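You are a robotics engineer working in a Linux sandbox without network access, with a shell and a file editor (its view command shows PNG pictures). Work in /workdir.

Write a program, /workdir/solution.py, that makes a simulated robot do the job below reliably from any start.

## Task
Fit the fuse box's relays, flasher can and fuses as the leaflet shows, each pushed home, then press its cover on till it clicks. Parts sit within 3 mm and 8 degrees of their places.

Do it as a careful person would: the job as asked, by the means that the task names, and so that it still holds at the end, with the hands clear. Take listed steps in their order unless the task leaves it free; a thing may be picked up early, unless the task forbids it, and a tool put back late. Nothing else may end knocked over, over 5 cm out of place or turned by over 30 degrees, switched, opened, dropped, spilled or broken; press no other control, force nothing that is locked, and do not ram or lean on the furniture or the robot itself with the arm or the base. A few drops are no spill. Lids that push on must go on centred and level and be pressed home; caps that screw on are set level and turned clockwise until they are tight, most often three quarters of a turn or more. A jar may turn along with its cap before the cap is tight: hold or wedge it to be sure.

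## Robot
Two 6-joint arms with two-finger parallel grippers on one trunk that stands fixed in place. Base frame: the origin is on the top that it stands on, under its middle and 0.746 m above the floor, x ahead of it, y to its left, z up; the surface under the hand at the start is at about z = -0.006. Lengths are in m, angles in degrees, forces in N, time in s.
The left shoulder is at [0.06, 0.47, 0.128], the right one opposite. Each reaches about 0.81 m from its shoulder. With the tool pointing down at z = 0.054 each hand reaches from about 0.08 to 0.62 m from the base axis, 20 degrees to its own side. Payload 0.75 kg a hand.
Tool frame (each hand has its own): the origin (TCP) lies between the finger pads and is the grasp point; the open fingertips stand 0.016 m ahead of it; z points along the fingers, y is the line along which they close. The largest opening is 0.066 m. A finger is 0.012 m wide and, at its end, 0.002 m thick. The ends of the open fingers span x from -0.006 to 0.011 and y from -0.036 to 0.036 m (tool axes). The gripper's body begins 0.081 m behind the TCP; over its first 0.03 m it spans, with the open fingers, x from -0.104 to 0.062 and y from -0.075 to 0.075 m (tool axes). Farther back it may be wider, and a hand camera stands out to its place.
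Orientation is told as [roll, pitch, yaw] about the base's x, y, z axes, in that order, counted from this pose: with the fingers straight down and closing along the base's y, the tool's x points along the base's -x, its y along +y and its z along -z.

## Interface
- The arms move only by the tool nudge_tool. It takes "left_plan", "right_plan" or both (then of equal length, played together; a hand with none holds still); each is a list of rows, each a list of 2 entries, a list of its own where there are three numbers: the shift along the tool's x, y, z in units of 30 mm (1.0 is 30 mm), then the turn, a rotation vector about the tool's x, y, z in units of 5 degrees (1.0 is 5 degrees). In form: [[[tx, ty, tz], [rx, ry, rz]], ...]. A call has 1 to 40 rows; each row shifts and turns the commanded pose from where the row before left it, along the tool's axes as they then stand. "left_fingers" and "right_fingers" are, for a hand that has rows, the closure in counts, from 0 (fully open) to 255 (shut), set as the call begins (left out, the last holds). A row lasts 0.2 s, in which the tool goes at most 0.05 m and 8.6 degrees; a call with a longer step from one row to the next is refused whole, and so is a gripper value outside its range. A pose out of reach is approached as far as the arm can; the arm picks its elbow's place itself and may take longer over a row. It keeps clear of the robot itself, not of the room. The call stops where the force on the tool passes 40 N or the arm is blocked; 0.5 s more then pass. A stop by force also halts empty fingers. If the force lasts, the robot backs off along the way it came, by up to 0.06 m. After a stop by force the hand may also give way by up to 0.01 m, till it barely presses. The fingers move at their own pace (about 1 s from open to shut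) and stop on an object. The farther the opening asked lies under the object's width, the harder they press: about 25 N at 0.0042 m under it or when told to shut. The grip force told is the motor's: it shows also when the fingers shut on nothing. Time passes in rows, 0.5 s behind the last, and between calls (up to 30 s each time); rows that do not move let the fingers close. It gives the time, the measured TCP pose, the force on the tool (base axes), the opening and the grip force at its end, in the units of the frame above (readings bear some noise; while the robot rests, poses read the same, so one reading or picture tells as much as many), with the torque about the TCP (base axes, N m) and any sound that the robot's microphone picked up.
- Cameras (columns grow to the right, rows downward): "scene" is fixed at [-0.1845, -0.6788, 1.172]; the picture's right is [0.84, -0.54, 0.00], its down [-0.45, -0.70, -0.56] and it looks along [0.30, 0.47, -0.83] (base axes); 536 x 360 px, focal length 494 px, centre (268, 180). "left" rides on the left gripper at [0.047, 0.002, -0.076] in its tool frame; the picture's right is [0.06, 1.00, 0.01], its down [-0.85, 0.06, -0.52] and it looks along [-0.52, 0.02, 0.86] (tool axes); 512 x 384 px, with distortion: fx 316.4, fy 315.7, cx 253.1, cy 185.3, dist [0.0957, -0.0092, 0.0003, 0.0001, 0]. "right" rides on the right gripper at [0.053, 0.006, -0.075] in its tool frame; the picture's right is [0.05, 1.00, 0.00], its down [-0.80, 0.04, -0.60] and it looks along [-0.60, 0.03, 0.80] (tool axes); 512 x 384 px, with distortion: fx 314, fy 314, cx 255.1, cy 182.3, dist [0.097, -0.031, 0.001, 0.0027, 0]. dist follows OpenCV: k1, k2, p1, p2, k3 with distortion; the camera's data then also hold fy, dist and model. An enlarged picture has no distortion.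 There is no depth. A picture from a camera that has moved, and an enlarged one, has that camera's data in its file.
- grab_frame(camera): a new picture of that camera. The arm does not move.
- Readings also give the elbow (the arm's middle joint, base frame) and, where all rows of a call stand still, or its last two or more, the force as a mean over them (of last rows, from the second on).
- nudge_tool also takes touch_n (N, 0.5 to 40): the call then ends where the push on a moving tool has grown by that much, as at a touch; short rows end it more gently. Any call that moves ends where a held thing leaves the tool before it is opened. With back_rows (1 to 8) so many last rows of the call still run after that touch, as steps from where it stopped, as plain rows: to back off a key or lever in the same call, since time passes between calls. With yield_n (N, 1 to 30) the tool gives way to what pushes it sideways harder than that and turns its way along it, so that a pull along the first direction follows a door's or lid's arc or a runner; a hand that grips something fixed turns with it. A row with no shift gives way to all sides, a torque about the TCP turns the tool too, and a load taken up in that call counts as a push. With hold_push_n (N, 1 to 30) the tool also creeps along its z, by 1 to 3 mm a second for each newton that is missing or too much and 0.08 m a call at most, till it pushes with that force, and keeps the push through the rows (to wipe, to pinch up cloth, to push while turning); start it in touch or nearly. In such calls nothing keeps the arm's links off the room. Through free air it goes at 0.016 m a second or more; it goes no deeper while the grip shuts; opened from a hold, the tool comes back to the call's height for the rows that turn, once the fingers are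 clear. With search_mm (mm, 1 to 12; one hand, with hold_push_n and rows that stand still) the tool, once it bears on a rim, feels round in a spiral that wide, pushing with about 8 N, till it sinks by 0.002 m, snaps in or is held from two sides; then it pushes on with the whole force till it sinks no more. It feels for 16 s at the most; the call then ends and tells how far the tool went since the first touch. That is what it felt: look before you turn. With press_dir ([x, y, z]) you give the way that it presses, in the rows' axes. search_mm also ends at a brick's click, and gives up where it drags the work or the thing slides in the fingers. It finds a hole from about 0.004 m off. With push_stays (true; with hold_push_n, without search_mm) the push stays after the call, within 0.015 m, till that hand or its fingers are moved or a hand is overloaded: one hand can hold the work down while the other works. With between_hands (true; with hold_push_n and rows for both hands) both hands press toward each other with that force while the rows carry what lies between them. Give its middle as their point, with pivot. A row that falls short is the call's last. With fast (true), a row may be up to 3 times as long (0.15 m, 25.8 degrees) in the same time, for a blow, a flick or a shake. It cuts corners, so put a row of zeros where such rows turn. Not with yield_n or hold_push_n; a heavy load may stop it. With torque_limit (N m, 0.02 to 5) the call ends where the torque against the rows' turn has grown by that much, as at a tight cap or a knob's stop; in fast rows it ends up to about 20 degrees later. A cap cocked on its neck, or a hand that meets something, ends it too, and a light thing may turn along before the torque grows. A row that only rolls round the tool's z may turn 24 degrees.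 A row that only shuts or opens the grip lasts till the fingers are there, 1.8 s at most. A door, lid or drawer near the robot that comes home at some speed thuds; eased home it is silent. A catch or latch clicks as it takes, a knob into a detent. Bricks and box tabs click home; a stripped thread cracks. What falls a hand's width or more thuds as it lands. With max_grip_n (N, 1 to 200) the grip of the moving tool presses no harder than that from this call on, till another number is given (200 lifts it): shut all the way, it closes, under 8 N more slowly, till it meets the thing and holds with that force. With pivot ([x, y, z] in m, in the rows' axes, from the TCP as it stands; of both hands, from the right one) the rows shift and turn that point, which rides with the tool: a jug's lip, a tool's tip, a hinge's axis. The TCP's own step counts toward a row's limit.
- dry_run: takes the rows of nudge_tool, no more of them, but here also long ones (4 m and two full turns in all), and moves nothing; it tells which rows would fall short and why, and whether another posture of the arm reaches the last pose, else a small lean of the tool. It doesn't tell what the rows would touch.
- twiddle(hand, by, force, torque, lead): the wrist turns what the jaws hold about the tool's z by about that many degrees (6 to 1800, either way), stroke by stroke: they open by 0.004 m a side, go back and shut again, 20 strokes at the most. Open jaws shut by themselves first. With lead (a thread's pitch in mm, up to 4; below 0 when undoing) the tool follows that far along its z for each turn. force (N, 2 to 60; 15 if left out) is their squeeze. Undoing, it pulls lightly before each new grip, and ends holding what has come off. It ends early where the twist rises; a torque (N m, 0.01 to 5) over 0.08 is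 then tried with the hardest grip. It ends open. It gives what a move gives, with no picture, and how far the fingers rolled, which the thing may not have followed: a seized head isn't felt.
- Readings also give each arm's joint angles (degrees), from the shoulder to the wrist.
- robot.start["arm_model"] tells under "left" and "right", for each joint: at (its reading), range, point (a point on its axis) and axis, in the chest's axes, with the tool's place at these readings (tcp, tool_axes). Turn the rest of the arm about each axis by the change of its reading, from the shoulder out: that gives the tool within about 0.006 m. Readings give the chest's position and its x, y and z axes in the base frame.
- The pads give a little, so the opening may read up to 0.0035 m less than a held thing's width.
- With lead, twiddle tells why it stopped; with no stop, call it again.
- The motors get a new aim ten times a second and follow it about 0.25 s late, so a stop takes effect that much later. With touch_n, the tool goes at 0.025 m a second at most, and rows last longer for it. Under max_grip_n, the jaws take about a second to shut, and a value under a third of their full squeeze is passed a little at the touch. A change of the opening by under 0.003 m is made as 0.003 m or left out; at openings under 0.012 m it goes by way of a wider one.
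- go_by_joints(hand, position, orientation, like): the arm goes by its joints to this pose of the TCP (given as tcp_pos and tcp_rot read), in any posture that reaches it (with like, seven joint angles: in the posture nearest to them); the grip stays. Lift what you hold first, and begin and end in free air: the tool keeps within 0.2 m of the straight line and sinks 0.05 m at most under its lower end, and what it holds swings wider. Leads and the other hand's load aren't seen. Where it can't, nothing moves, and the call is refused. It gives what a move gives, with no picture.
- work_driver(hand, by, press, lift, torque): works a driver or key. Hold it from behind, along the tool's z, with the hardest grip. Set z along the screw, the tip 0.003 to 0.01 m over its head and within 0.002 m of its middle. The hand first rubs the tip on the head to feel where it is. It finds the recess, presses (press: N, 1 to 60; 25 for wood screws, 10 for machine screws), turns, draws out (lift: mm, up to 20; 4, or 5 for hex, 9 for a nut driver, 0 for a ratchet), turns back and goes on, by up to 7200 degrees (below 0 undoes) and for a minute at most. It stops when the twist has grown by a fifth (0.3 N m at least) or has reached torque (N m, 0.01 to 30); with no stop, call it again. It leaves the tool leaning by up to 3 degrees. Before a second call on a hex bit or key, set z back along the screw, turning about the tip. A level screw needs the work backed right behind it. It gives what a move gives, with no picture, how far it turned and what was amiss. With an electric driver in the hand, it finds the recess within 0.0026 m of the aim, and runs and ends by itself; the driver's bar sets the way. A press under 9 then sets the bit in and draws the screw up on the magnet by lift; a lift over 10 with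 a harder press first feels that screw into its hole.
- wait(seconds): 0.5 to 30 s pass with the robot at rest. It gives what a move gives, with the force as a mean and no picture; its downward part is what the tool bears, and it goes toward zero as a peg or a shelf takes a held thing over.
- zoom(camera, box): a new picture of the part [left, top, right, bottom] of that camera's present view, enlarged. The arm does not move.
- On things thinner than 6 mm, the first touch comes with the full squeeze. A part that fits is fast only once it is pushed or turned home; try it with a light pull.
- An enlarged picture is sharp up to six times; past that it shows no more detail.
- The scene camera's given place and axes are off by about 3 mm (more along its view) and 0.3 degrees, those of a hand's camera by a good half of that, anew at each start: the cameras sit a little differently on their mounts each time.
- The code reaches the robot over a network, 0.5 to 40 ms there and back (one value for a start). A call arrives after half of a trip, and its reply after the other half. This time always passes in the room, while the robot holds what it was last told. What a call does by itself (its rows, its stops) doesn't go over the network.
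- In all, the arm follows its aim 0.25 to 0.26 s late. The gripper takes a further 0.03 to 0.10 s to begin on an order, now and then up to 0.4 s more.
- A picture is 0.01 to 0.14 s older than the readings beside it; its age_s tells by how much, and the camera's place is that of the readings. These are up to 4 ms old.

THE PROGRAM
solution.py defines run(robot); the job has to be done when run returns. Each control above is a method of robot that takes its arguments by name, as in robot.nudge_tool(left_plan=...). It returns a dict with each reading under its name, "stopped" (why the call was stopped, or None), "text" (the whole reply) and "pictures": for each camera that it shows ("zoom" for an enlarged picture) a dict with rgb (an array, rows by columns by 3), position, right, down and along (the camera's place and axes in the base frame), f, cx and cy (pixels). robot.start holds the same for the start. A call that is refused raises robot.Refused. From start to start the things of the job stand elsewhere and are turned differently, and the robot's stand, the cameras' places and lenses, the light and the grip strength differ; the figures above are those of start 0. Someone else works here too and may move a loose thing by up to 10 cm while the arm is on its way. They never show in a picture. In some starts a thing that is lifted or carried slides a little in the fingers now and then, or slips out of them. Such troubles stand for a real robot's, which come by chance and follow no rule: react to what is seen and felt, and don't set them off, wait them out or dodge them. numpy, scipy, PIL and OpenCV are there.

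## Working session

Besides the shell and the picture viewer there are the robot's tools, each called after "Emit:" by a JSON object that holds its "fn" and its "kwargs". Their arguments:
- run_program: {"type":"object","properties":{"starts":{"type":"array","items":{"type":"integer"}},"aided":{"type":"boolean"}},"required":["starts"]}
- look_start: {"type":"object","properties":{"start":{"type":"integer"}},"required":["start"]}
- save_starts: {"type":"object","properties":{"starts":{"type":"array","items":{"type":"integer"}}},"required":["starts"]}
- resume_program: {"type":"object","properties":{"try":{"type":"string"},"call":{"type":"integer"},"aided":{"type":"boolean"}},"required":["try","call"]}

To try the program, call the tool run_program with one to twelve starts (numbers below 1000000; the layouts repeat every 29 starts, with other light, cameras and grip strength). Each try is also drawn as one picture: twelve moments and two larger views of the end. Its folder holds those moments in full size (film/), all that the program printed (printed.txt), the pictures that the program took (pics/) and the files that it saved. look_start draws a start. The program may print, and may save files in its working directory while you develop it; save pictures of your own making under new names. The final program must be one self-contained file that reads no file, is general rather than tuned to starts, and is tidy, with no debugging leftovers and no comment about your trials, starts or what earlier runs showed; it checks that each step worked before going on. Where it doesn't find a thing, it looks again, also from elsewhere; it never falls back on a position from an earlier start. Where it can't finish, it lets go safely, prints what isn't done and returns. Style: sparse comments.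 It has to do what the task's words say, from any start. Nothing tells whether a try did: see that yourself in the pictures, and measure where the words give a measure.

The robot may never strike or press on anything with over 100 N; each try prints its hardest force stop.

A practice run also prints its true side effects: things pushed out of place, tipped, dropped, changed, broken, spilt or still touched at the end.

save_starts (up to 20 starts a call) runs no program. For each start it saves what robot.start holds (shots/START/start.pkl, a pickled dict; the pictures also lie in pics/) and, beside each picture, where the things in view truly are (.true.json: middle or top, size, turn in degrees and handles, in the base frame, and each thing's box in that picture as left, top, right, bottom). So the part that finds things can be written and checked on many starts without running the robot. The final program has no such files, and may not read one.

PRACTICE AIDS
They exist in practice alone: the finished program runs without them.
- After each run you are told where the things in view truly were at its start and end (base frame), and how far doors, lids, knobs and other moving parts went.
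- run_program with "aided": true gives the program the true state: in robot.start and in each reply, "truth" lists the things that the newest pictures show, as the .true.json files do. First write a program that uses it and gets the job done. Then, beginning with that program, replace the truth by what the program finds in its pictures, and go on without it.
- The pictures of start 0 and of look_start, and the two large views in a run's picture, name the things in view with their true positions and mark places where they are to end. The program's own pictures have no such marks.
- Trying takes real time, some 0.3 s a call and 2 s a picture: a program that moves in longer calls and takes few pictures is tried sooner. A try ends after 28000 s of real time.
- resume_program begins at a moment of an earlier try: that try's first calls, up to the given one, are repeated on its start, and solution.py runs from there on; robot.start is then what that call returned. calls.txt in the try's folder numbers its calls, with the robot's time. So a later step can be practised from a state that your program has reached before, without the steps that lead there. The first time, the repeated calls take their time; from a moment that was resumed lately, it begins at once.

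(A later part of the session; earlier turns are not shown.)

```bash
cd /workdir && ls src tmp runs && wc -l src/*.py && cat src/a_geom.py src/b_shape.py
```

```text
runs:
002_start1
004_start9
005_start9
006_start9
007_start9
008_start9
009_start9
010_start38
010_start67
010_start9
011_start17
011_start9
012_start9
013_start2
013_start9
014_start9
015_start9

src:
a_geom.py
b_shape.py
c_view.py
d_arm.py
dev.py
e1.py
e2.py
e3.py
e4.py
e5.py
e_room.py
f_box.py
g_part.py
h_hands.py
lib0.py
t1.py
t2.py
t3.py
t4.py
t5.py

tmp:
a1.py
a2.py
c1.pkl
c1.py
c2.py
c3.py
cat.py
dbg.py
f1.py
f2.py
f3.py
g1.py
g2.py
g3.py
h1.py
k1.py
lib.py
m.png
mast.py
mont.py
off.py
truth.py
v.py
   93 src/a_geom.py
  152 src/b_shape.py
  198 src/c_view.py
  189 src/d_arm.py
   55 src/dev.py
   16 src/e1.py
   27 src/e2.py
   19 src/e3.py
   21 src/e4.py
   27 src/e5.py
  121 src/e_room.py
  135 src/f_box.py
   58 src/g_part.py
  261 src/h_hands.py
   72 src/lib0.py
    5 src/t1.py
   60 src/t2.py
   18 src/t3.py
    9 src/t4.py
   13 src/t5.py
 1549 total
"""Fits relays, flasher can and fuses into the fuse box as its leaflet shows, then presses the cover on."""
import copy
import itertools

import cv2
import numpy as np
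from scipy import ndimage
from scipy.spatial import ConvexHull
from scipy.spatial.transform import Rotation

MM = 0.001
X, Y, Z = np.eye(3)


# ---------------------------------------------------------------- poses

def rot(degrees):
    return cv2.Rodrigues(np.radians(np.asarray(degrees, float)))[0]


def about(axis, degrees):
    """Rotations about one axis, for an array of angles."""
    K, angle = np.cross(np.eye(3), axis), np.radians(degrees)[..., None, None]
    return np.eye(3) + np.sin(angle) * K + (1 - np.cos(angle)) * (K @ K)


def rotvec(R):
    return np.degrees(Rotation.from_matrix(R[:3, :3]).as_rotvec())


def pose(R=None, p=None):
    T = np.eye(4)
    if R is not None:
        T[:3, :3] = R[:3, :3]
    if p is not None:
        T[:3, 3] = p
    return T


def shift(p):
    return pose(p=p)


def turn(degrees, centre=(0, 0, 0)):
    R = rot(degrees)
    return pose(R, centre - R @ centre)


def inv(T):
    return pose(T[:3, :3].T, -T[:3, :3].T @ T[:3, 3])


def apply(T, points):
    return np.asarray(points, float) @ T[:3, :3].T + T[:3, 3]


def norm(v):
    return np.linalg.norm(v, axis=-1)


def unit(v):
    v = np.asarray(v, float)
    return v / np.maximum(norm(v), 1e-12)[..., None]


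def swing(a, b):
    """The least rotation that takes direction a to direction b."""
    axis = np.cross(a, b)
    return rot(unit(axis) * np.degrees(np.arctan2(norm(axis), np.dot(a, b))))


def heading(v):
    return np.degrees(np.arctan2(v[1], v[0]))


def wrap(angle, period=360):
    return (angle + period / 2) % period - period / 2


def apart(A, B):
    """Distance (m) and angle (degrees) between two poses."""
    return norm(A[:3, 3] - B[:3, 3]), norm(rotvec(A[:3, :3].T @ B[:3, :3]))


def deviation(A, B, point=(0, 0, 0)):
    """Shift (m) of a point that rides with the pose, and turn (radians), from pose B to pose A."""
    return np.r_[apply(A, point) - apply(B, point), np.radians(rotvec(A[:3, :3] @ B[:3, :3].T))]


def blend(A, B, t):
    return pose(A[:3, :3] @ rot(t * rotvec(A[:3, :3].T @ B[:3, :3])), (1 - t) * A[:3, 3] + t * B[:3, 3])


# ---------------------------------------------------------------- shapes

class Shape:
    """Points on the edges of convex solids; sizes are given in mm and scaled."""

    def __init__(self, scale, spacing):
        self.unit, self.spacing = scale * MM, spacing
        self.rows, self.solids, self.corners = [], [], []

    def edge(self, a, b, face1, face2, radius=0.0, mode="any", dark=(0, 0, 0), tag=0, spacing=None):
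        """mode: 'any' is seen with either face, 'outline' with one, 'both' with both."""
        a, b = np.array(a, float), np.array(b, float)
        n = max(1, int(round(norm(b - a) / (spacing or self.spacing))))
        kind = ("any", "outline", "both").index(mode)
        for t in (np.arange(n) + 0.5) / n:
            self.rows.append(np.r_[(a + t * (b - a)) * self.unit, unit(b - a), unit(face1), unit(face2), dark,
                                   radius * self.unit, kind, len(self.solids), tag])

    def solid(self, corners):
        corners = np.array(corners, float) * self.unit
        self.solids.append(np.unique(ConvexHull(corners).equations.round(7), axis=0))
        self.corners.append(corners)

    def block(self, low, high, radius=0.0, skip=(), **marks):
        ends = np.array([np.add(low, radius), np.subtract(high, radius)], float)
        for along in range(3):
            u, v = (along + 1) % 3, (along + 2) % 3
            for i in (0, 1):
                for j in (0, 1):
                    if (u, i) in skip or (v, j) in skip:
                        continue
                    a, b = ends[0].copy(), ends[1].copy()
                    a[u] = b[u] = ends[i, u]
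                    a[v] = b[v] = ends[j, v]
                    self.edge(a, b, np.eye(3)[u] * (2 * i - 1), np.eye(3)[v] * (2 * j - 1), radius, **marks)
        self.solid([(x, y, z) for x in (low[0], high[0]) for y in (low[1], high[1]) for z in (low[2], high[2])])

    def drum(self, r, low, high, radius=0.0, sides=40):
        ring = [rot(Z * 360 * k / sides) @ X for k in range(sides + 2)]
        for a, b, c in zip(ring, ring[1:], ring[2:]):
            for z, face, bend in ((low, -Z, 0.0), (high - radius, Z, radius)):
                self.edge(a * (r - bend) + Z * z, b * (r - bend) + Z * z, a + b, face, bend)
            self.edge(b * r + Z * low, b * r + Z * (high - radius), a + b, b + c, mode="outline")
        self.solid([a * r + Z * z for a in ring[:sides:2] for z in (low, high)])

    def done(self, centre=None):
        rows = np.array(self.rows)
        self.point, self.tangent, self.face1, self.face2, self.dark = np.split(rows[:, :15], 5, axis=1)
        self.radius, self.mode, self.owner, self.tag = rows[:, 15:].T
        corners = np.vstack(self.corners)
        self.centre = (corners.min(0) + corners.max(0)) / 2 if centre is None else centre
        return self

    def hides(self, points, eye, owner=None):
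        hidden = np.zeros(len(points), bool)
        for k, planes in enumerate(self.solids):
            start = points @ planes[:, :3].T + planes[:, 3] + 0.12 * MM
            rate = (eye - points) @ planes[:, :3].T
            t = -start / np.where(np.abs(rate) < 1e-12, 1e-12, rate)
            enter = np.where(rate <= -1e-12, t, 0).max(1).clip(0)
            hit = enter < np.where(rate > -1e-12, t, 1).min(1).clip(None, 1)
            hidden |= hit if owner is None else hit & (owner != k)
        return hidden

    def seen_from(self, eye):
        """Indices and places of the edge points that an eye at this place sees."""
        sight = unit(eye - self.point)
        one, two = (sight * self.face1).sum(1) > 0, (sight * self.face2).sum(1) > 0
        index = np.flatnonzero(np.choose(self.mode.astype(int), [one | two, one ^ two, one & two]))
        out = unit(self.face1[index] + self.face2[index])
        side = unit(np.cross(self.tangent[index], sight[index]))
        side *= np.sign((side * out).sum(1))[:, None]
        points = self.point[index] + self.radius[index, None] * np.where((one ^ two)[index, None], side, out)
        clear = ~self.hides(points, eye, self.owner[index])
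        return index[clear], points[clear]


BLADE = 11.0
HEIGHT = {"fuse": 22.0, "relay": 25.0, "can": 30.0, "cover": 62.0}
SEATS = [(40.0 * (k - 2), 24.5) for k in range(5)] + [(21.0 * (k - 4), -24.0) for k in range(9)]
BOX_HEIGHT, LEDGE = 30.0, 10.0
BODY, BLADES, LABEL, GLASS, FIRST_SEAT = 0, 1, 2, 3, 10


def part_shape(kind, scale):
    shape = Shape(scale, 1.6)
    if kind == "cover":
        shape.block((-35, -7, 46), (35, 7, 62), 2, mode="outline")
        shape.block((-106.5, -50.5, 0), (106.5, 50.5, 46), 0.3, tag=GLASS, spacing=10, skip=[(2, 0)])
        return shape.done(Z * 54 * shape.unit)
    if kind == "fuse":
        shape.block((-3.4, -14, 0), (3.4, 14, 19.6), 0.6, skip=[(2, 1)])
        shape.block((-4.5, -14.6, 18.9), (4.5, 14.6, 22), 0.6)
        blades = [(0, y, 4.1) for y in (-8.25, 8.25)]
    else:
        blades = [(x, y, 3.2) for x in (-8, 8) for y in (-6, 6)]
    if kind == "relay":
        for s in (-1, 1):
            shape.edge((7.5 * s, -5.1, 25.1), (7.5 * s, 5.1, 25.1), Z, Z, tag=LABEL)
            shape.edge((-7.5, 5.1 * s, 25.1), (7.5, 5.1 * s, 25.1), Z, Z, tag=LABEL)
        shape.block((-14, -14, 0), (14, 14, 25), 1.0)
    if kind == "can":
        shape.drum(14.8, 0, 3)
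        shape.drum(14, 3, 30, 1.9)
    for x, y, w in blades:
        shape.block((x - 1, y - w, 1.5 - BLADE), (x + 1, y + w, 0), tag=BLADES, skip=[(2, 0)])
        for s in (-1, 1):
            shape.edge((x + 0.3 * s, y - w + 0.8, -BLADE), (x + 0.3 * s, y + w - 0.8, -BLADE),
                       -Z, X * s - 0.45 * Z, mode="outline", tag=BLADES)
    return shape.done()


def box_shape(scale, fitted, spacing=4.0):
    """The fuse box about the middle of its deck; fitted gives the kind of part in each filled seat."""
    shape = Shape(scale, spacing)
    for seat, (x, y) in enumerate(SEATS):
        length = 9.9 if seat < 5 else 13.0
        for dx in () if seat in fitted else (-8, 8) if seat < 5 else (0,):
            middle = np.array([x + dx, y, 0])
            for out, along in ((X * 1.15, Y * length), (-X * 1.15, Y * length),
                               (Y * length, X * 1.15), (-Y * length, X * 1.15)):
                bevel, low, high = Z - unit(out), middle + out - Z * 1.15, middle + out + unit(out) * 1.2
                marks = dict(dark=-unit(out), tag=FIRST_SEAT + seat)
                shape.edge(low - along, low + along, bevel, bevel, **marks)
                shape.edge(high - along, high + along, Z, bevel, mode="outline", **marks)
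    shape.block((-102, -46.3, -10), (102, 46.3, 0))
    shape.block((-107.1, -51.2, -30.2), (107.1, 51.2, -10), 2.5, spacing=2 * spacing)
    for seat, kind in fitted.items():
        x, y = SEATS[seat]
        a, b = (5.5, 15.5) if kind == "fuse" else (15, 15)
        shape.solid([(x + i, y + j, z) for i in (-a, a) for j in (-b, b) for z in (0, HEIGHT[kind] + 1)])
    return shape.done()


def finger_corners(gap, sign, sections=3):
    cuts = ((16.2, -2.3, 7.65, -0.07, 1.43), (-25, -18.1, 15.7, 4.3, 20), (-66, -34, 24, 8, 39))[:sections]
    return np.array([[(x, sign * (0.51 * gap / MM + y), z) for x, y in ((a, inner), (b, inner), (b, outer), (a, outer))]
                     for z, a, b, inner, outer in cuts])


def finger_shape(gap):
    shape = Shape(1, 2)
    for sign in (-1, 1):
        tip, root = finger_corners(gap, sign, 2)
        faces = [sign * np.cross(root[k] - tip[k], tip[k - 3] - tip[k]) for k in range(4)]
        for k in range(4):
            shape.edge(tip[k], root[k], faces[k - 1], faces[k], mode="outline")
            shape.edge(tip[k], tip[k - 3], Z, faces[k], mode="outline", spacing=0.8)
        shape.solid(np.r_[tip, root])
    return shape.done()
```

```bash
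cd /workdir && cat src/c_view.py src/d_arm.py
```

```text
# ---------------------------------------------------------------- pictures

def sample(image, uv):
    uv = np.asarray(uv, np.float32)
    flat = uv.reshape(uv.shape[0], -1, 2)
    out = cv2.remap(image, flat, None, cv2.INTER_LINEAR, borderMode=cv2.BORDER_REPLICATE)
    return out.reshape(uv.shape[:-1] + image.shape[2:])


class View:
    """An undistorted picture, the pose of its camera and a mask of what the robot hides in it."""

    def __init__(self, picture, camera):
        self.rgb = np.ascontiguousarray(picture["rgb"])
        self.f = picture["f"]
        self.centre = np.array([picture["cx"], picture["cy"]]) - 0.5
        self.size = np.array(self.rgb.shape[1::-1])
        self.camera = camera
        self.hidden = np.zeros(self.rgb.shape[:2], np.uint8)
        self.tone = np.log(cv2.GaussianBlur(self.rgb.astype(np.float32), (0, 0), 0.9) + 25)
        self.channels = {}

    def within(self, frame):
        other = copy.copy(self)
        other.camera = inv(frame) @ self.camera
        return other

    def facing(self, plane, half, pixels):
        """The picture as if taken square on to a plane, of a patch about the plane's origin."""
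        camera = pose(plane[:3, :3] @ np.diag([1.0, -1, -1]), self.camera[:3, 3])
        origin = apply(inv(camera), plane[:3, 3])
        size = (2 * np.array(half) * pixels).astype(int)
        grid = np.stack(np.meshgrid(*(np.arange(n) + 0.5 - n / 2 for n in size), [0]), -1)[:, :, 0]
        uv = self.project(apply(camera, origin + grid / pixels))
        cx, cy = size / 2 - origin[:2] * pixels
        other = View(dict(rgb=sample(self.rgb, uv), f=origin[2] * pixels, cx=cx, cy=cy), camera)
        other.hidden = (~self.shows(uv)).astype(np.uint8)
        return other

    def project(self, points):
        local = apply(inv(self.camera), points)
        return self.centre + self.f * local[..., :2] / np.maximum(local[..., 2:], 1e-3)

    def rays(self, uv):
        flat = (np.asarray(uv, float) - self.centre) / self.f
        return unit(np.concatenate([flat, np.ones_like(flat[..., :1])], -1) @ self.camera[:3, :3].T)

    def on_level(self, uv, z):
        rays, eye = self.rays(uv), self.camera[:3, 3]
        return eye + rays * (z - eye[2]) / np.minimum(rays[..., 2:], -1e-3)

    def pixels(self, point):
        """Pixels per metre at this point."""
        return self.f / max(apply(inv(self.camera), point)[2], 0.02)

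    def shows(self, uv, margin=3):
        inside = np.all((uv >= margin) & (uv <= self.size - 1 - margin), axis=-1)
        at = np.clip(np.round(uv), 0, self.size - 1).astype(int)
        return inside & (self.hidden[at[..., 1], at[..., 0]] == 0)

    def hide(self, corners, margin=0.0):
        corners = corners[apply(inv(self.camera), corners)[:, 2] > 0.01]
        if len(corners) >= 3:
            hull = cv2.convexHull(np.clip(self.project(corners), -2e4, 2e4).astype(np.int32))
            cv2.fillConvexPoly(self.hidden, hull, 1)
            cv2.polylines(self.hidden, [hull], True, 1, 1 + int(2 * margin * min(map(self.pixels, corners))))

    def outline(self, shape, T):
        """The shape's visible edge points: index, place, pixel, normal in the picture, and its dark side."""
        index, local = shape.seen_from(apply(inv(T), self.camera[:3, 3]))
        points = apply(T, local)
        uv = self.project(points)
        along = unit(self.project(points + shape.tangent[index] @ T[:3, :3].T * 1e-4) - uv)
        normal = along[:, ::-1] * [-1, 1]
        dark = ((self.project(points + shape.dark[index] @ T[:3, :3].T * 1e-4) - uv) * normal).sum(1)
        return index, points, uv, normal, np.sign(dark.round(6))

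    def edge_channels(self, step):
        """Edge strength for each of 12 directions, on a grid of step pixels."""
        if step not in self.channels:
            tone = cv2.GaussianBlur(self.tone, (0, 0), max(0.5, 0.3 * step))
            gx, gy = (cv2.Sobel(tone, cv2.CV_32F, *d, scale=0.125) for d in ((1, 0), (0, 1)))
            xx, xy, yy = (gx * gx).sum(2), (gx * gy).sum(2), (gy * gy).sum(2)
            angle, power = 0.5 * np.arctan2(2 * xy, xx - yy), np.hypot(2 * xy, xx - yy)
            floor = max(12 * float(np.median(power)), (0.09 / max(3.0, step)) ** 2)
            strength = power / (power + floor + 0.5 * cv2.GaussianBlur(power, (0, 0), 1.5 * step))
            layers = []
            for k in range(12):
                layer = (strength * np.cos(angle - np.pi * k / 12) ** 16).astype(np.float32)
                layer[self.hidden > 0] = 0.15
                layers.append(cv2.dilate(layer, np.ones((step | 1, step | 1), np.uint8))[::step, ::step])
            self.channels[step] = np.array(layers)
        return self.channels[step]

    def edges_along(self, uv, normal, dark, reach):
        """The strongest edges across each point: their offsets in pixels and weights."""
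        offsets = np.arange(-reach - 2, reach + 3)
        line = uv[:, None] + normal[:, None] * offsets[:, None]
        along = (normal[:, ::-1] * [1, -1])[:, None]
        profile = sum(sample(self.tone, line + along * k) for k in (-3, -1.5, 0, 1.5, 3)) / 5
        slope = (profile[:, 2:] - profile[:, :-2]) / 2
        size = np.where(dark[:, None] * slope.sum(2) > 0, 0, norm(slope))
        left, mid, right = size[:, :-2], size[:, 1:-1], size[:, 2:]
        peak = (mid > left) & (mid >= right) & self.shows(line[:, 2:-2], 1)
        place = offsets[2:-2] + 0.5 * (right - left) / np.maximum(2 * mid - left - right, 1e-9)
        power = np.where(peak, mid, 0) ** 2
        floor = max(3.5 * float(np.median(norm(slope))), 0.012) ** 2
        rival = np.where(dark == 0, 0.06, 1.0)[:, None] * power.max(1, keepdims=True)
        weight = power / (power + min(floor, 0.03 ** 2) + np.maximum(rival - power, 0))
        best = np.argsort(-weight, axis=1)[:, :5]
        weight = np.take_along_axis(weight, best, 1)
        return np.where(weight > 0, np.take_along_axis(place, best, 1), 0), weight ** 2


class Fit:
    """A shape's pose as found in a picture, and how many of its edges were there."""

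    def __init__(self, T, support=(), tags=(), information=0):
        self.T, self.support, self.tags, self.information = T, np.array(support), np.array(tags), information
        self.score = float(self.support.sum() / (len(self.support) + 4))

    def share(self, tags):
        chosen = np.isin(self.tags, tags)
        return float(self.support[chosen].sum() / (chosen.sum() + 1))


def belief(metres, degrees, axes=np.eye(3)):
    """The information matrix of a pose that is known this well along and about these axes."""
    A = np.kron(np.eye(2), axes[:3, :3])
    return A @ np.diag(np.r_[np.ones(3) * metres, np.ones(3) * np.radians(degrees)] ** -2.0) @ A.T


def refine(view, shape, T, prior, reach, anchor=None, rounds=5):
    """Moves a pose until the shape's edges lie on the picture's; the anchor pose pulls with the prior's weight."""
    anchor = T if anchor is None else anchor
    fine = float(np.clip(0.13 * MM * view.pixels(apply(T, shape.centre)), 0.8, 1.6))
    wide = max(reach * view.pixels(apply(T, shape.centre)) / 2, 1.5 * fine)
    sigmas = np.geomspace(wide, fine, rounds * 3).reshape(rounds, 3)
    for stage in list(sigmas) + [[fine] * 3]:
        index, points, uv, normal, dark = view.outline(shape, T)
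        seen = view.shows(uv)
        if seen.sum() < 12:
            return Fit(T)
        index, points, uv, normal, dark = index[seen], points[seen], uv[seen], normal[seen], dark[seen]
        offsets, weights = view.edges_along(uv, normal, dark, int(2.5 * stage[0]) + 2)
        middle = apply(T, shape.centre)
        local = apply(inv(view.camera), points)
        push = np.c_[normal, -(normal * local[:, :2]).sum(1) / local[:, 2]] * view.f / local[:, 2:]
        push = push @ view.camera[:3, :3].T
        J = np.c_[push, np.cross(points - middle, push)]
        away = deviation(T, anchor, shape.centre)
        step = np.zeros(6)
        for sigma in np.repeat(stage, 2):
            likely = weights * np.exp(-0.5 * ((offsets - (J @ step)[:, None]) / sigma) ** 2)
            total = likely.sum(1)
            target = (likely * offsets).sum(1) / (total + 1e-12)
            trust = total / (total + 0.15) / (2 * sigma) ** 2
            information = (J.T * trust) @ J
            step = np.linalg.solve(information + prior, J.T @ (trust * target) - prior @ away)
        T = shift(step[:3]) @ turn(np.degrees(step[3:]), middle) @ T
    support = (np.sqrt(weights) * np.exp(-0.5 * ((offsets - (J @ step)[:, None]) / (1.3 * fine)) ** 2)).max(1)
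    return Fit(T, support, shape.tag[index], information)


def slide(view, shape, poses, reach, grain, keep=4):
    """Slides each pose's outline over the picture; gives the best (score, moved pose, pose)."""
    pixels = view.pixels(apply(poses[0], shape.centre))
    step = int(np.clip(round(grain * pixels), 1, 10))
    n = int(np.clip(reach * pixels / step, 1, 110))
    layers = np.pad(view.edge_channels(step), ((0, 0), (2 * n, 2 * n), (2 * n, 2 * n)), constant_values=0.15)
    grid = np.arange(-n, n + 1)
    far = 0.03 * (grid[:, None] ** 2 + grid ** 2) / n ** 2
    found = []
    for T in poses:
        _, _, uv, normal, _ = view.outline(shape, T)
        cells = np.round(uv / step).astype(int) + n
        bins = np.round(np.arctan2(normal[:, 1], normal[:, 0]) * 12 / np.pi).astype(int) % 12
        near = np.all((cells >= 0) & (cells + 2 * n < layers.shape[:0:-1]), axis=1)
        total = np.zeros((2 * n + 1, 2 * n + 1), np.float32)
        for (u, v), k in zip(cells[near], bins[near]):
            total += layers[k, v:v + 2 * n + 1, u:u + 2 * n + 1]
        total = total / (near.sum() + 4) - far
        middle = apply(T, shape.centre)
        for _ in range(min(keep, 1 + 8 // len(poses))):
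            v, u = np.unravel_index(total.argmax(), total.shape)
            moved = view.camera[:3, :2] @ [u - n, v - n] * step / view.pixels(middle)
            found.append((float(total[v, u]), shift(moved) @ T, T))
            total[max(v - 3, 0):v + 4, max(u - 3, 0):u + 4] = -1
    return sorted(found, key=lambda item: -item[0])[:keep]


def track(view, shape, T, prior, reach, turns=((0, 0, 0),)):
    """The best fit of a shape near a pose."""
    guesses = slide(view, shape, [turn(degrees, apply(T, shape.centre)) @ T for degrees in turns], reach, 0.0007, 3)
    fits = [refine(view, shape, guess, prior, 0.0015, anchor=T) for guess in [T] + [guess for _, guess, _ in guesses]]
    return max(fits, key=lambda fit: fit.score - 5 * norm(deviation(fit.T, T, shape.centre)[:3]))


# ---------------------------------------------------------------- arms

SHOULDER = {"left": np.array([0.06, 0.47, 0.128]), "right": np.array([0.06, -0.47, 0.128])}
UPPER_ARM, FOREARM, HAND = np.array([0.05955, 0, 0.3]), 0.3, 0.1997
FLANGE, DOWN = rot(Y * 90), np.diag([-1.0, 1, -1])
JOINT_LOW, JOINT_HIGH = np.array([(-165, -95, 26, -165, 14, -171), (165, 66, 165, 165, 122, 171)])
SLACK = np.array([0.15, 0.76, 0.38, 0.16, 0.24, 0.17])  # degrees by which each joint trails its aim
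GIVE = np.array([0.3, 0.145, 0.15, 0.6, 0.6, 2.0])  # degrees per N m
TIP = np.array([2.7, 0, 16.2]) * MM
WIDE = 0.066
HAND_BALLS = np.array([(0, 0, -35, 30), (0, -35, -55, 26), (0, 35, -55, 26), (0, -58, -93, 22), (0, 58, -93, 22),
                       (0, -28, -95, 28), (0, 28, -95, 28), (0, 0, -130, 42), (0, 0, -190, 38), (46, 0, -88, 21),
                       (-84, 0, -114, 29), (-50, 0, -128, 26)]) * MM
BALL_RADII = np.r_[HAND_BALLS[:, 3], [0.036] * 5, [0.04] * 5, 0.07, 0.075]


class Trouble(Exception):
    """A step didn't work."""


def chain(side, q):
    """Elbow, wrist and tool axes at these joint angles."""
    upper = about(Z, q[..., 0]) @ about(Y, q[..., 1])
    fore = upper @ about(Y, q[..., 2] - 90)
    elbow = SHOULDER[side] + upper @ UPPER_ARM
    axes = fore @ about(X, q[..., 3]) @ about(Y, q[..., 4]) @ about(X, q[..., 5]) @ FLANGE
    return elbow, elbow + fore[..., 0] * FOREARM, axes


def forward(side, q):
    _, wrist, axes = chain(side, q)
    return pose(axes, wrist + axes[:, 2] * HAND)


def backward(side, T):
    """Joint angles for a tool pose; out of reach, the elbow comes out straight."""
    wrist = T[:3, 3] - T[:3, 2] * HAND - SHOULDER[side]
    span, upper, kink = norm(wrist), norm(UPPER_ARM), heading(UPPER_ARM[::-2])
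    lift, bend = np.degrees(np.arccos(np.clip([(upper ** 2 + span ** 2 - FOREARM ** 2) / (2 * upper * span),
                                               (span ** 2 - upper ** 2 - FOREARM ** 2) / (2 * upper * FOREARM)], -1, 1)))
    q = [heading(wrist), heading([wrist[2], norm(wrist[:2])]) - lift - kink, bend + kink]
    rest = (rot(Z * q[0]) @ rot(Y * (q[1] + q[2] - 90))).T @ T[:3, :3] @ FLANGE.T
    return np.r_[q, heading([-rest[2, 0], rest[1, 0]]), heading([rest[0, 0], norm(rest[1:, 0])]),
                 heading([rest[0, 2], rest[0, 1]])]


def levers(side, q, point):
    """How a point of the tool shifts (m) and turns (radians) per radian of each joint."""
    here = forward(side, q)
    return np.array([deviation(forward(side, q + d), here, point) for d in np.eye(6) * 0.01]).T / np.radians(0.01)


def sag(side, q):
    """Degrees by which the arm's weight turns each joint."""
    elbow, wrist, axes = chain(side, q + np.r_[np.zeros((1, 6)), np.eye(6) * 0.1])
    energy = 9.81 * (0.9 * elbow + 1.16 * wrist + 0.75 * axes @ [-0.008, 0, 0.09])[:, 2]
    return GIVE * (energy[0] - energy[1:]) / np.radians(0.1)


def within_range(q):
    return bool(np.all((q > JOINT_LOW) & (q < JOINT_HIGH)))


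def camera_pose(picture):
    axes = Rotation.from_matrix(np.c_[picture["right"], picture["down"], picture["along"]])
    return pose(axes.as_matrix(), picture["position"])


class Arm:
    """q and aim are the joint angles as read and as commanded; q + offsets are the true ones."""

    def __init__(self, robot, side):
        self.robot, self.side = robot, side
        self.offsets = np.zeros(6)
        self.read(robot.start)
        self.aim, self.bias = self.q - sag(side, self.q), np.zeros(6)
        self.lens = robot.start["pictures"][side]
        self.mount = self.bracket = inv(self.tool) @ camera_pose(self.lens)
        self.other = None
        self.load = None

    def read(self, reply):
        axes = Rotation.from_euler("xyz", reply[self.side + "_tcp_rot"], degrees=True).as_matrix() @ DOWN
        self.q = backward(self.side, pose(axes, reply[self.side + "_tcp_pos"]))
        self.gap = reply[self.side + "_finger_gap"]
        self.force = np.array(reply[self.side + "_force"])

    @property
    def tool(self):
        return forward(self.side, self.q + self.offsets)

    def joints(self, T):
        return backward(self.side, T) - self.offsets

    def balls(self, q):
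        """Centres of spheres that cover the hand and the arm."""
        elbow, wrist, axes = chain(self.side, q + self.offsets)
        hand = wrist[..., None, :] + (HAND_BALLS[:, :3] + Z * HAND) @ np.swapaxes(axes, -1, -2)
        shoulder = SHOULDER[self.side] + 0 * elbow
        links = [a + t * (b - a) for a, b in ((wrist, elbow), (elbow, shoulder)) for t in np.linspace(0.17, 0.95, 5)]
        return np.concatenate([hand, np.stack(links + [shoulder - Z * 0.02, shoulder - Z * 0.09], -2)], -2)

    def play(self, aims, gap=None, **options):
        """Commands these joint angles one after the other; gives the last reply."""
        rows = []
        for aim in aims:
            for n in itertools.count(1):
                poses = [forward(self.side, q) for q in np.linspace(self.aim, aim, n + 1)]
                steps = [inv(A) @ B for A, B in zip(poses, poses[1:])]
                if all(norm(step[:3, 3]) < 0.047 and norm(rotvec(step)) < 8.2 for step in steps):
                    break
            rows += [[(step[:3, 3] / 0.03).tolist(), (rotvec(step) / 5).tolist()] for step in steps]
            self.aim = aim
        if gap is not None:
            options[self.side + "_fingers"] = int(np.clip(round(255 * (1 - gap / WIDE)), 0, 255))
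        for first in range(0, len(rows), 40):
            before = self.q  #dbg
            reply = self.robot.nudge_tool(**{self.side + "_plan": rows[first:first + 40]}, **options)
            self.read(reply)
            self.other.read(reply)
            MOVES.append(dict(side=self.side, before=before, aims=aims, q=self.q, reply=reply, options=options, last=first + 40 >= len(rows), tag=TAG[0]))  #dbg
            if reply["stopped"]:
                log("STOPPED", self.side, reply["text"])  #dbg
                self.aim, self.bias = self.q - sag(self.side, self.q), np.zeros(6)
                raise Trouble(f"the {self.side} arm was stopped: {reply['stopped']}")
        return reply

    def fingers(self, gap, **options):
        return self.play([self.aim] * 2, gap, **options)

    def steer(self, path, gap=None, free=True):
        """Takes the joints along a path, aiming each ahead by its sag and slack; in free air, learns from the miss."""
        ways = np.sign(np.diff([self.q, *path], axis=0).round(2))
        self.play([q - sag(self.side, q) + self.bias + way * SLACK for q, way in zip(path, ways)], gap)
        if free:
            self.bias += 0.6 * np.clip(path[-1] - self.q, -1.5, 1.5)

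    def glide(self, T, speed=0.08, gap=None, free=True):
        start = self.tool
        distance, angle = apart(start, T)
        n = int(max(1, np.ceil(distance / (0.2 * speed)), np.ceil(angle / 6)))
        shares = np.r_[np.arange(1, n), n - 0.3, n] / n
        self.steer([self.joints(blend(start, T, t)) for t in shares], gap, free)

    def trim(self, T, point, tolerance, tries=5):
        """Turns the wrist until lowering the shoulder alone takes a point of the tool to its place in pose T."""
        for attempt in range(tries + 1):
            J = levers(self.side, self.q + self.offsets, point)[[0, 1, 2, 5]]
            change = np.zeros(6)
            change[3:] = np.linalg.solve(J[:, [1, 3, 4, 5]], deviation(T, self.tool, point)[[0, 1, 2, 5]])[1:]
            miss = J @ change
            log("  trim", miss * [1000, 1000, 1000, 57.3], "height", -deviation(T, self.tool, point)[2] * 1000)  #dbg
            if attempt == tries or (norm(miss[:2]) < tolerance[0] and abs(np.degrees(miss[3])) < tolerance[1]):
                return
            self.steer([self.q + np.degrees(change) * (np.abs(change) > 0.0012)])

    def relax(self, gap=None):
        """Takes the strain off the joints where they stand."""
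        self.steer([self.q] * 2, gap, free=False)

    def press(self, T, force, point):
        """Aims so that a point of the tool bears straight down with this force once the tool is at T."""
        q = self.joints(T)
        torque = levers(self.side, q + self.offsets, point)[2] * -force
        aim = q - sag(self.side, q) + self.bias + GIVE * torque + np.clip(torque, -1, 1) * SLACK
        return self.play(list(np.linspace(self.aim, aim, 4)[1:]))

    def look(self, points=None, pad=0.006):
        """An undistorted picture, enlarged to these points."""
        size = np.array(self.lens["rgb"].shape[1::-1])
        low, high = np.zeros(2), size
        if points is not None:
            local = apply(inv(self.tool @ self.mount), np.atleast_2d(points))
            pixels = self.lens["f"] / np.maximum(local[:, 2:], 0.03)
            uv = local[:, :2] * pixels + [self.lens["cx"], self.lens["cy"]]
            low, high = np.clip((uv - pad * pixels).min(0), 0, size), np.clip((uv + pad * pixels).max(0), 0, size)
            half = size * np.clip(((high - low) / size).max(), 1 / 6, 1) / 2
            middle = np.clip((low + high) / 2, half, size - half)
            low, high = middle - half, middle + half
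        picture = self.robot.zoom(camera=self.side, box=np.r_[low, high].round().astype(int).tolist())["pictures"]["zoom"]
        self.q = backward(self.side, camera_pose(picture) @ inv(self.bracket))
        view = View(picture, self.tool @ self.mount)
        for arm in (self, self.other):
            for sign in (-1, 1):
                view.hide(apply(arm.tool, finger_corners(arm.gap, sign).reshape(-1, 3) * MM), 0.8 * MM)
        keep_view(self, view, picture)  #dbg
        return view
```

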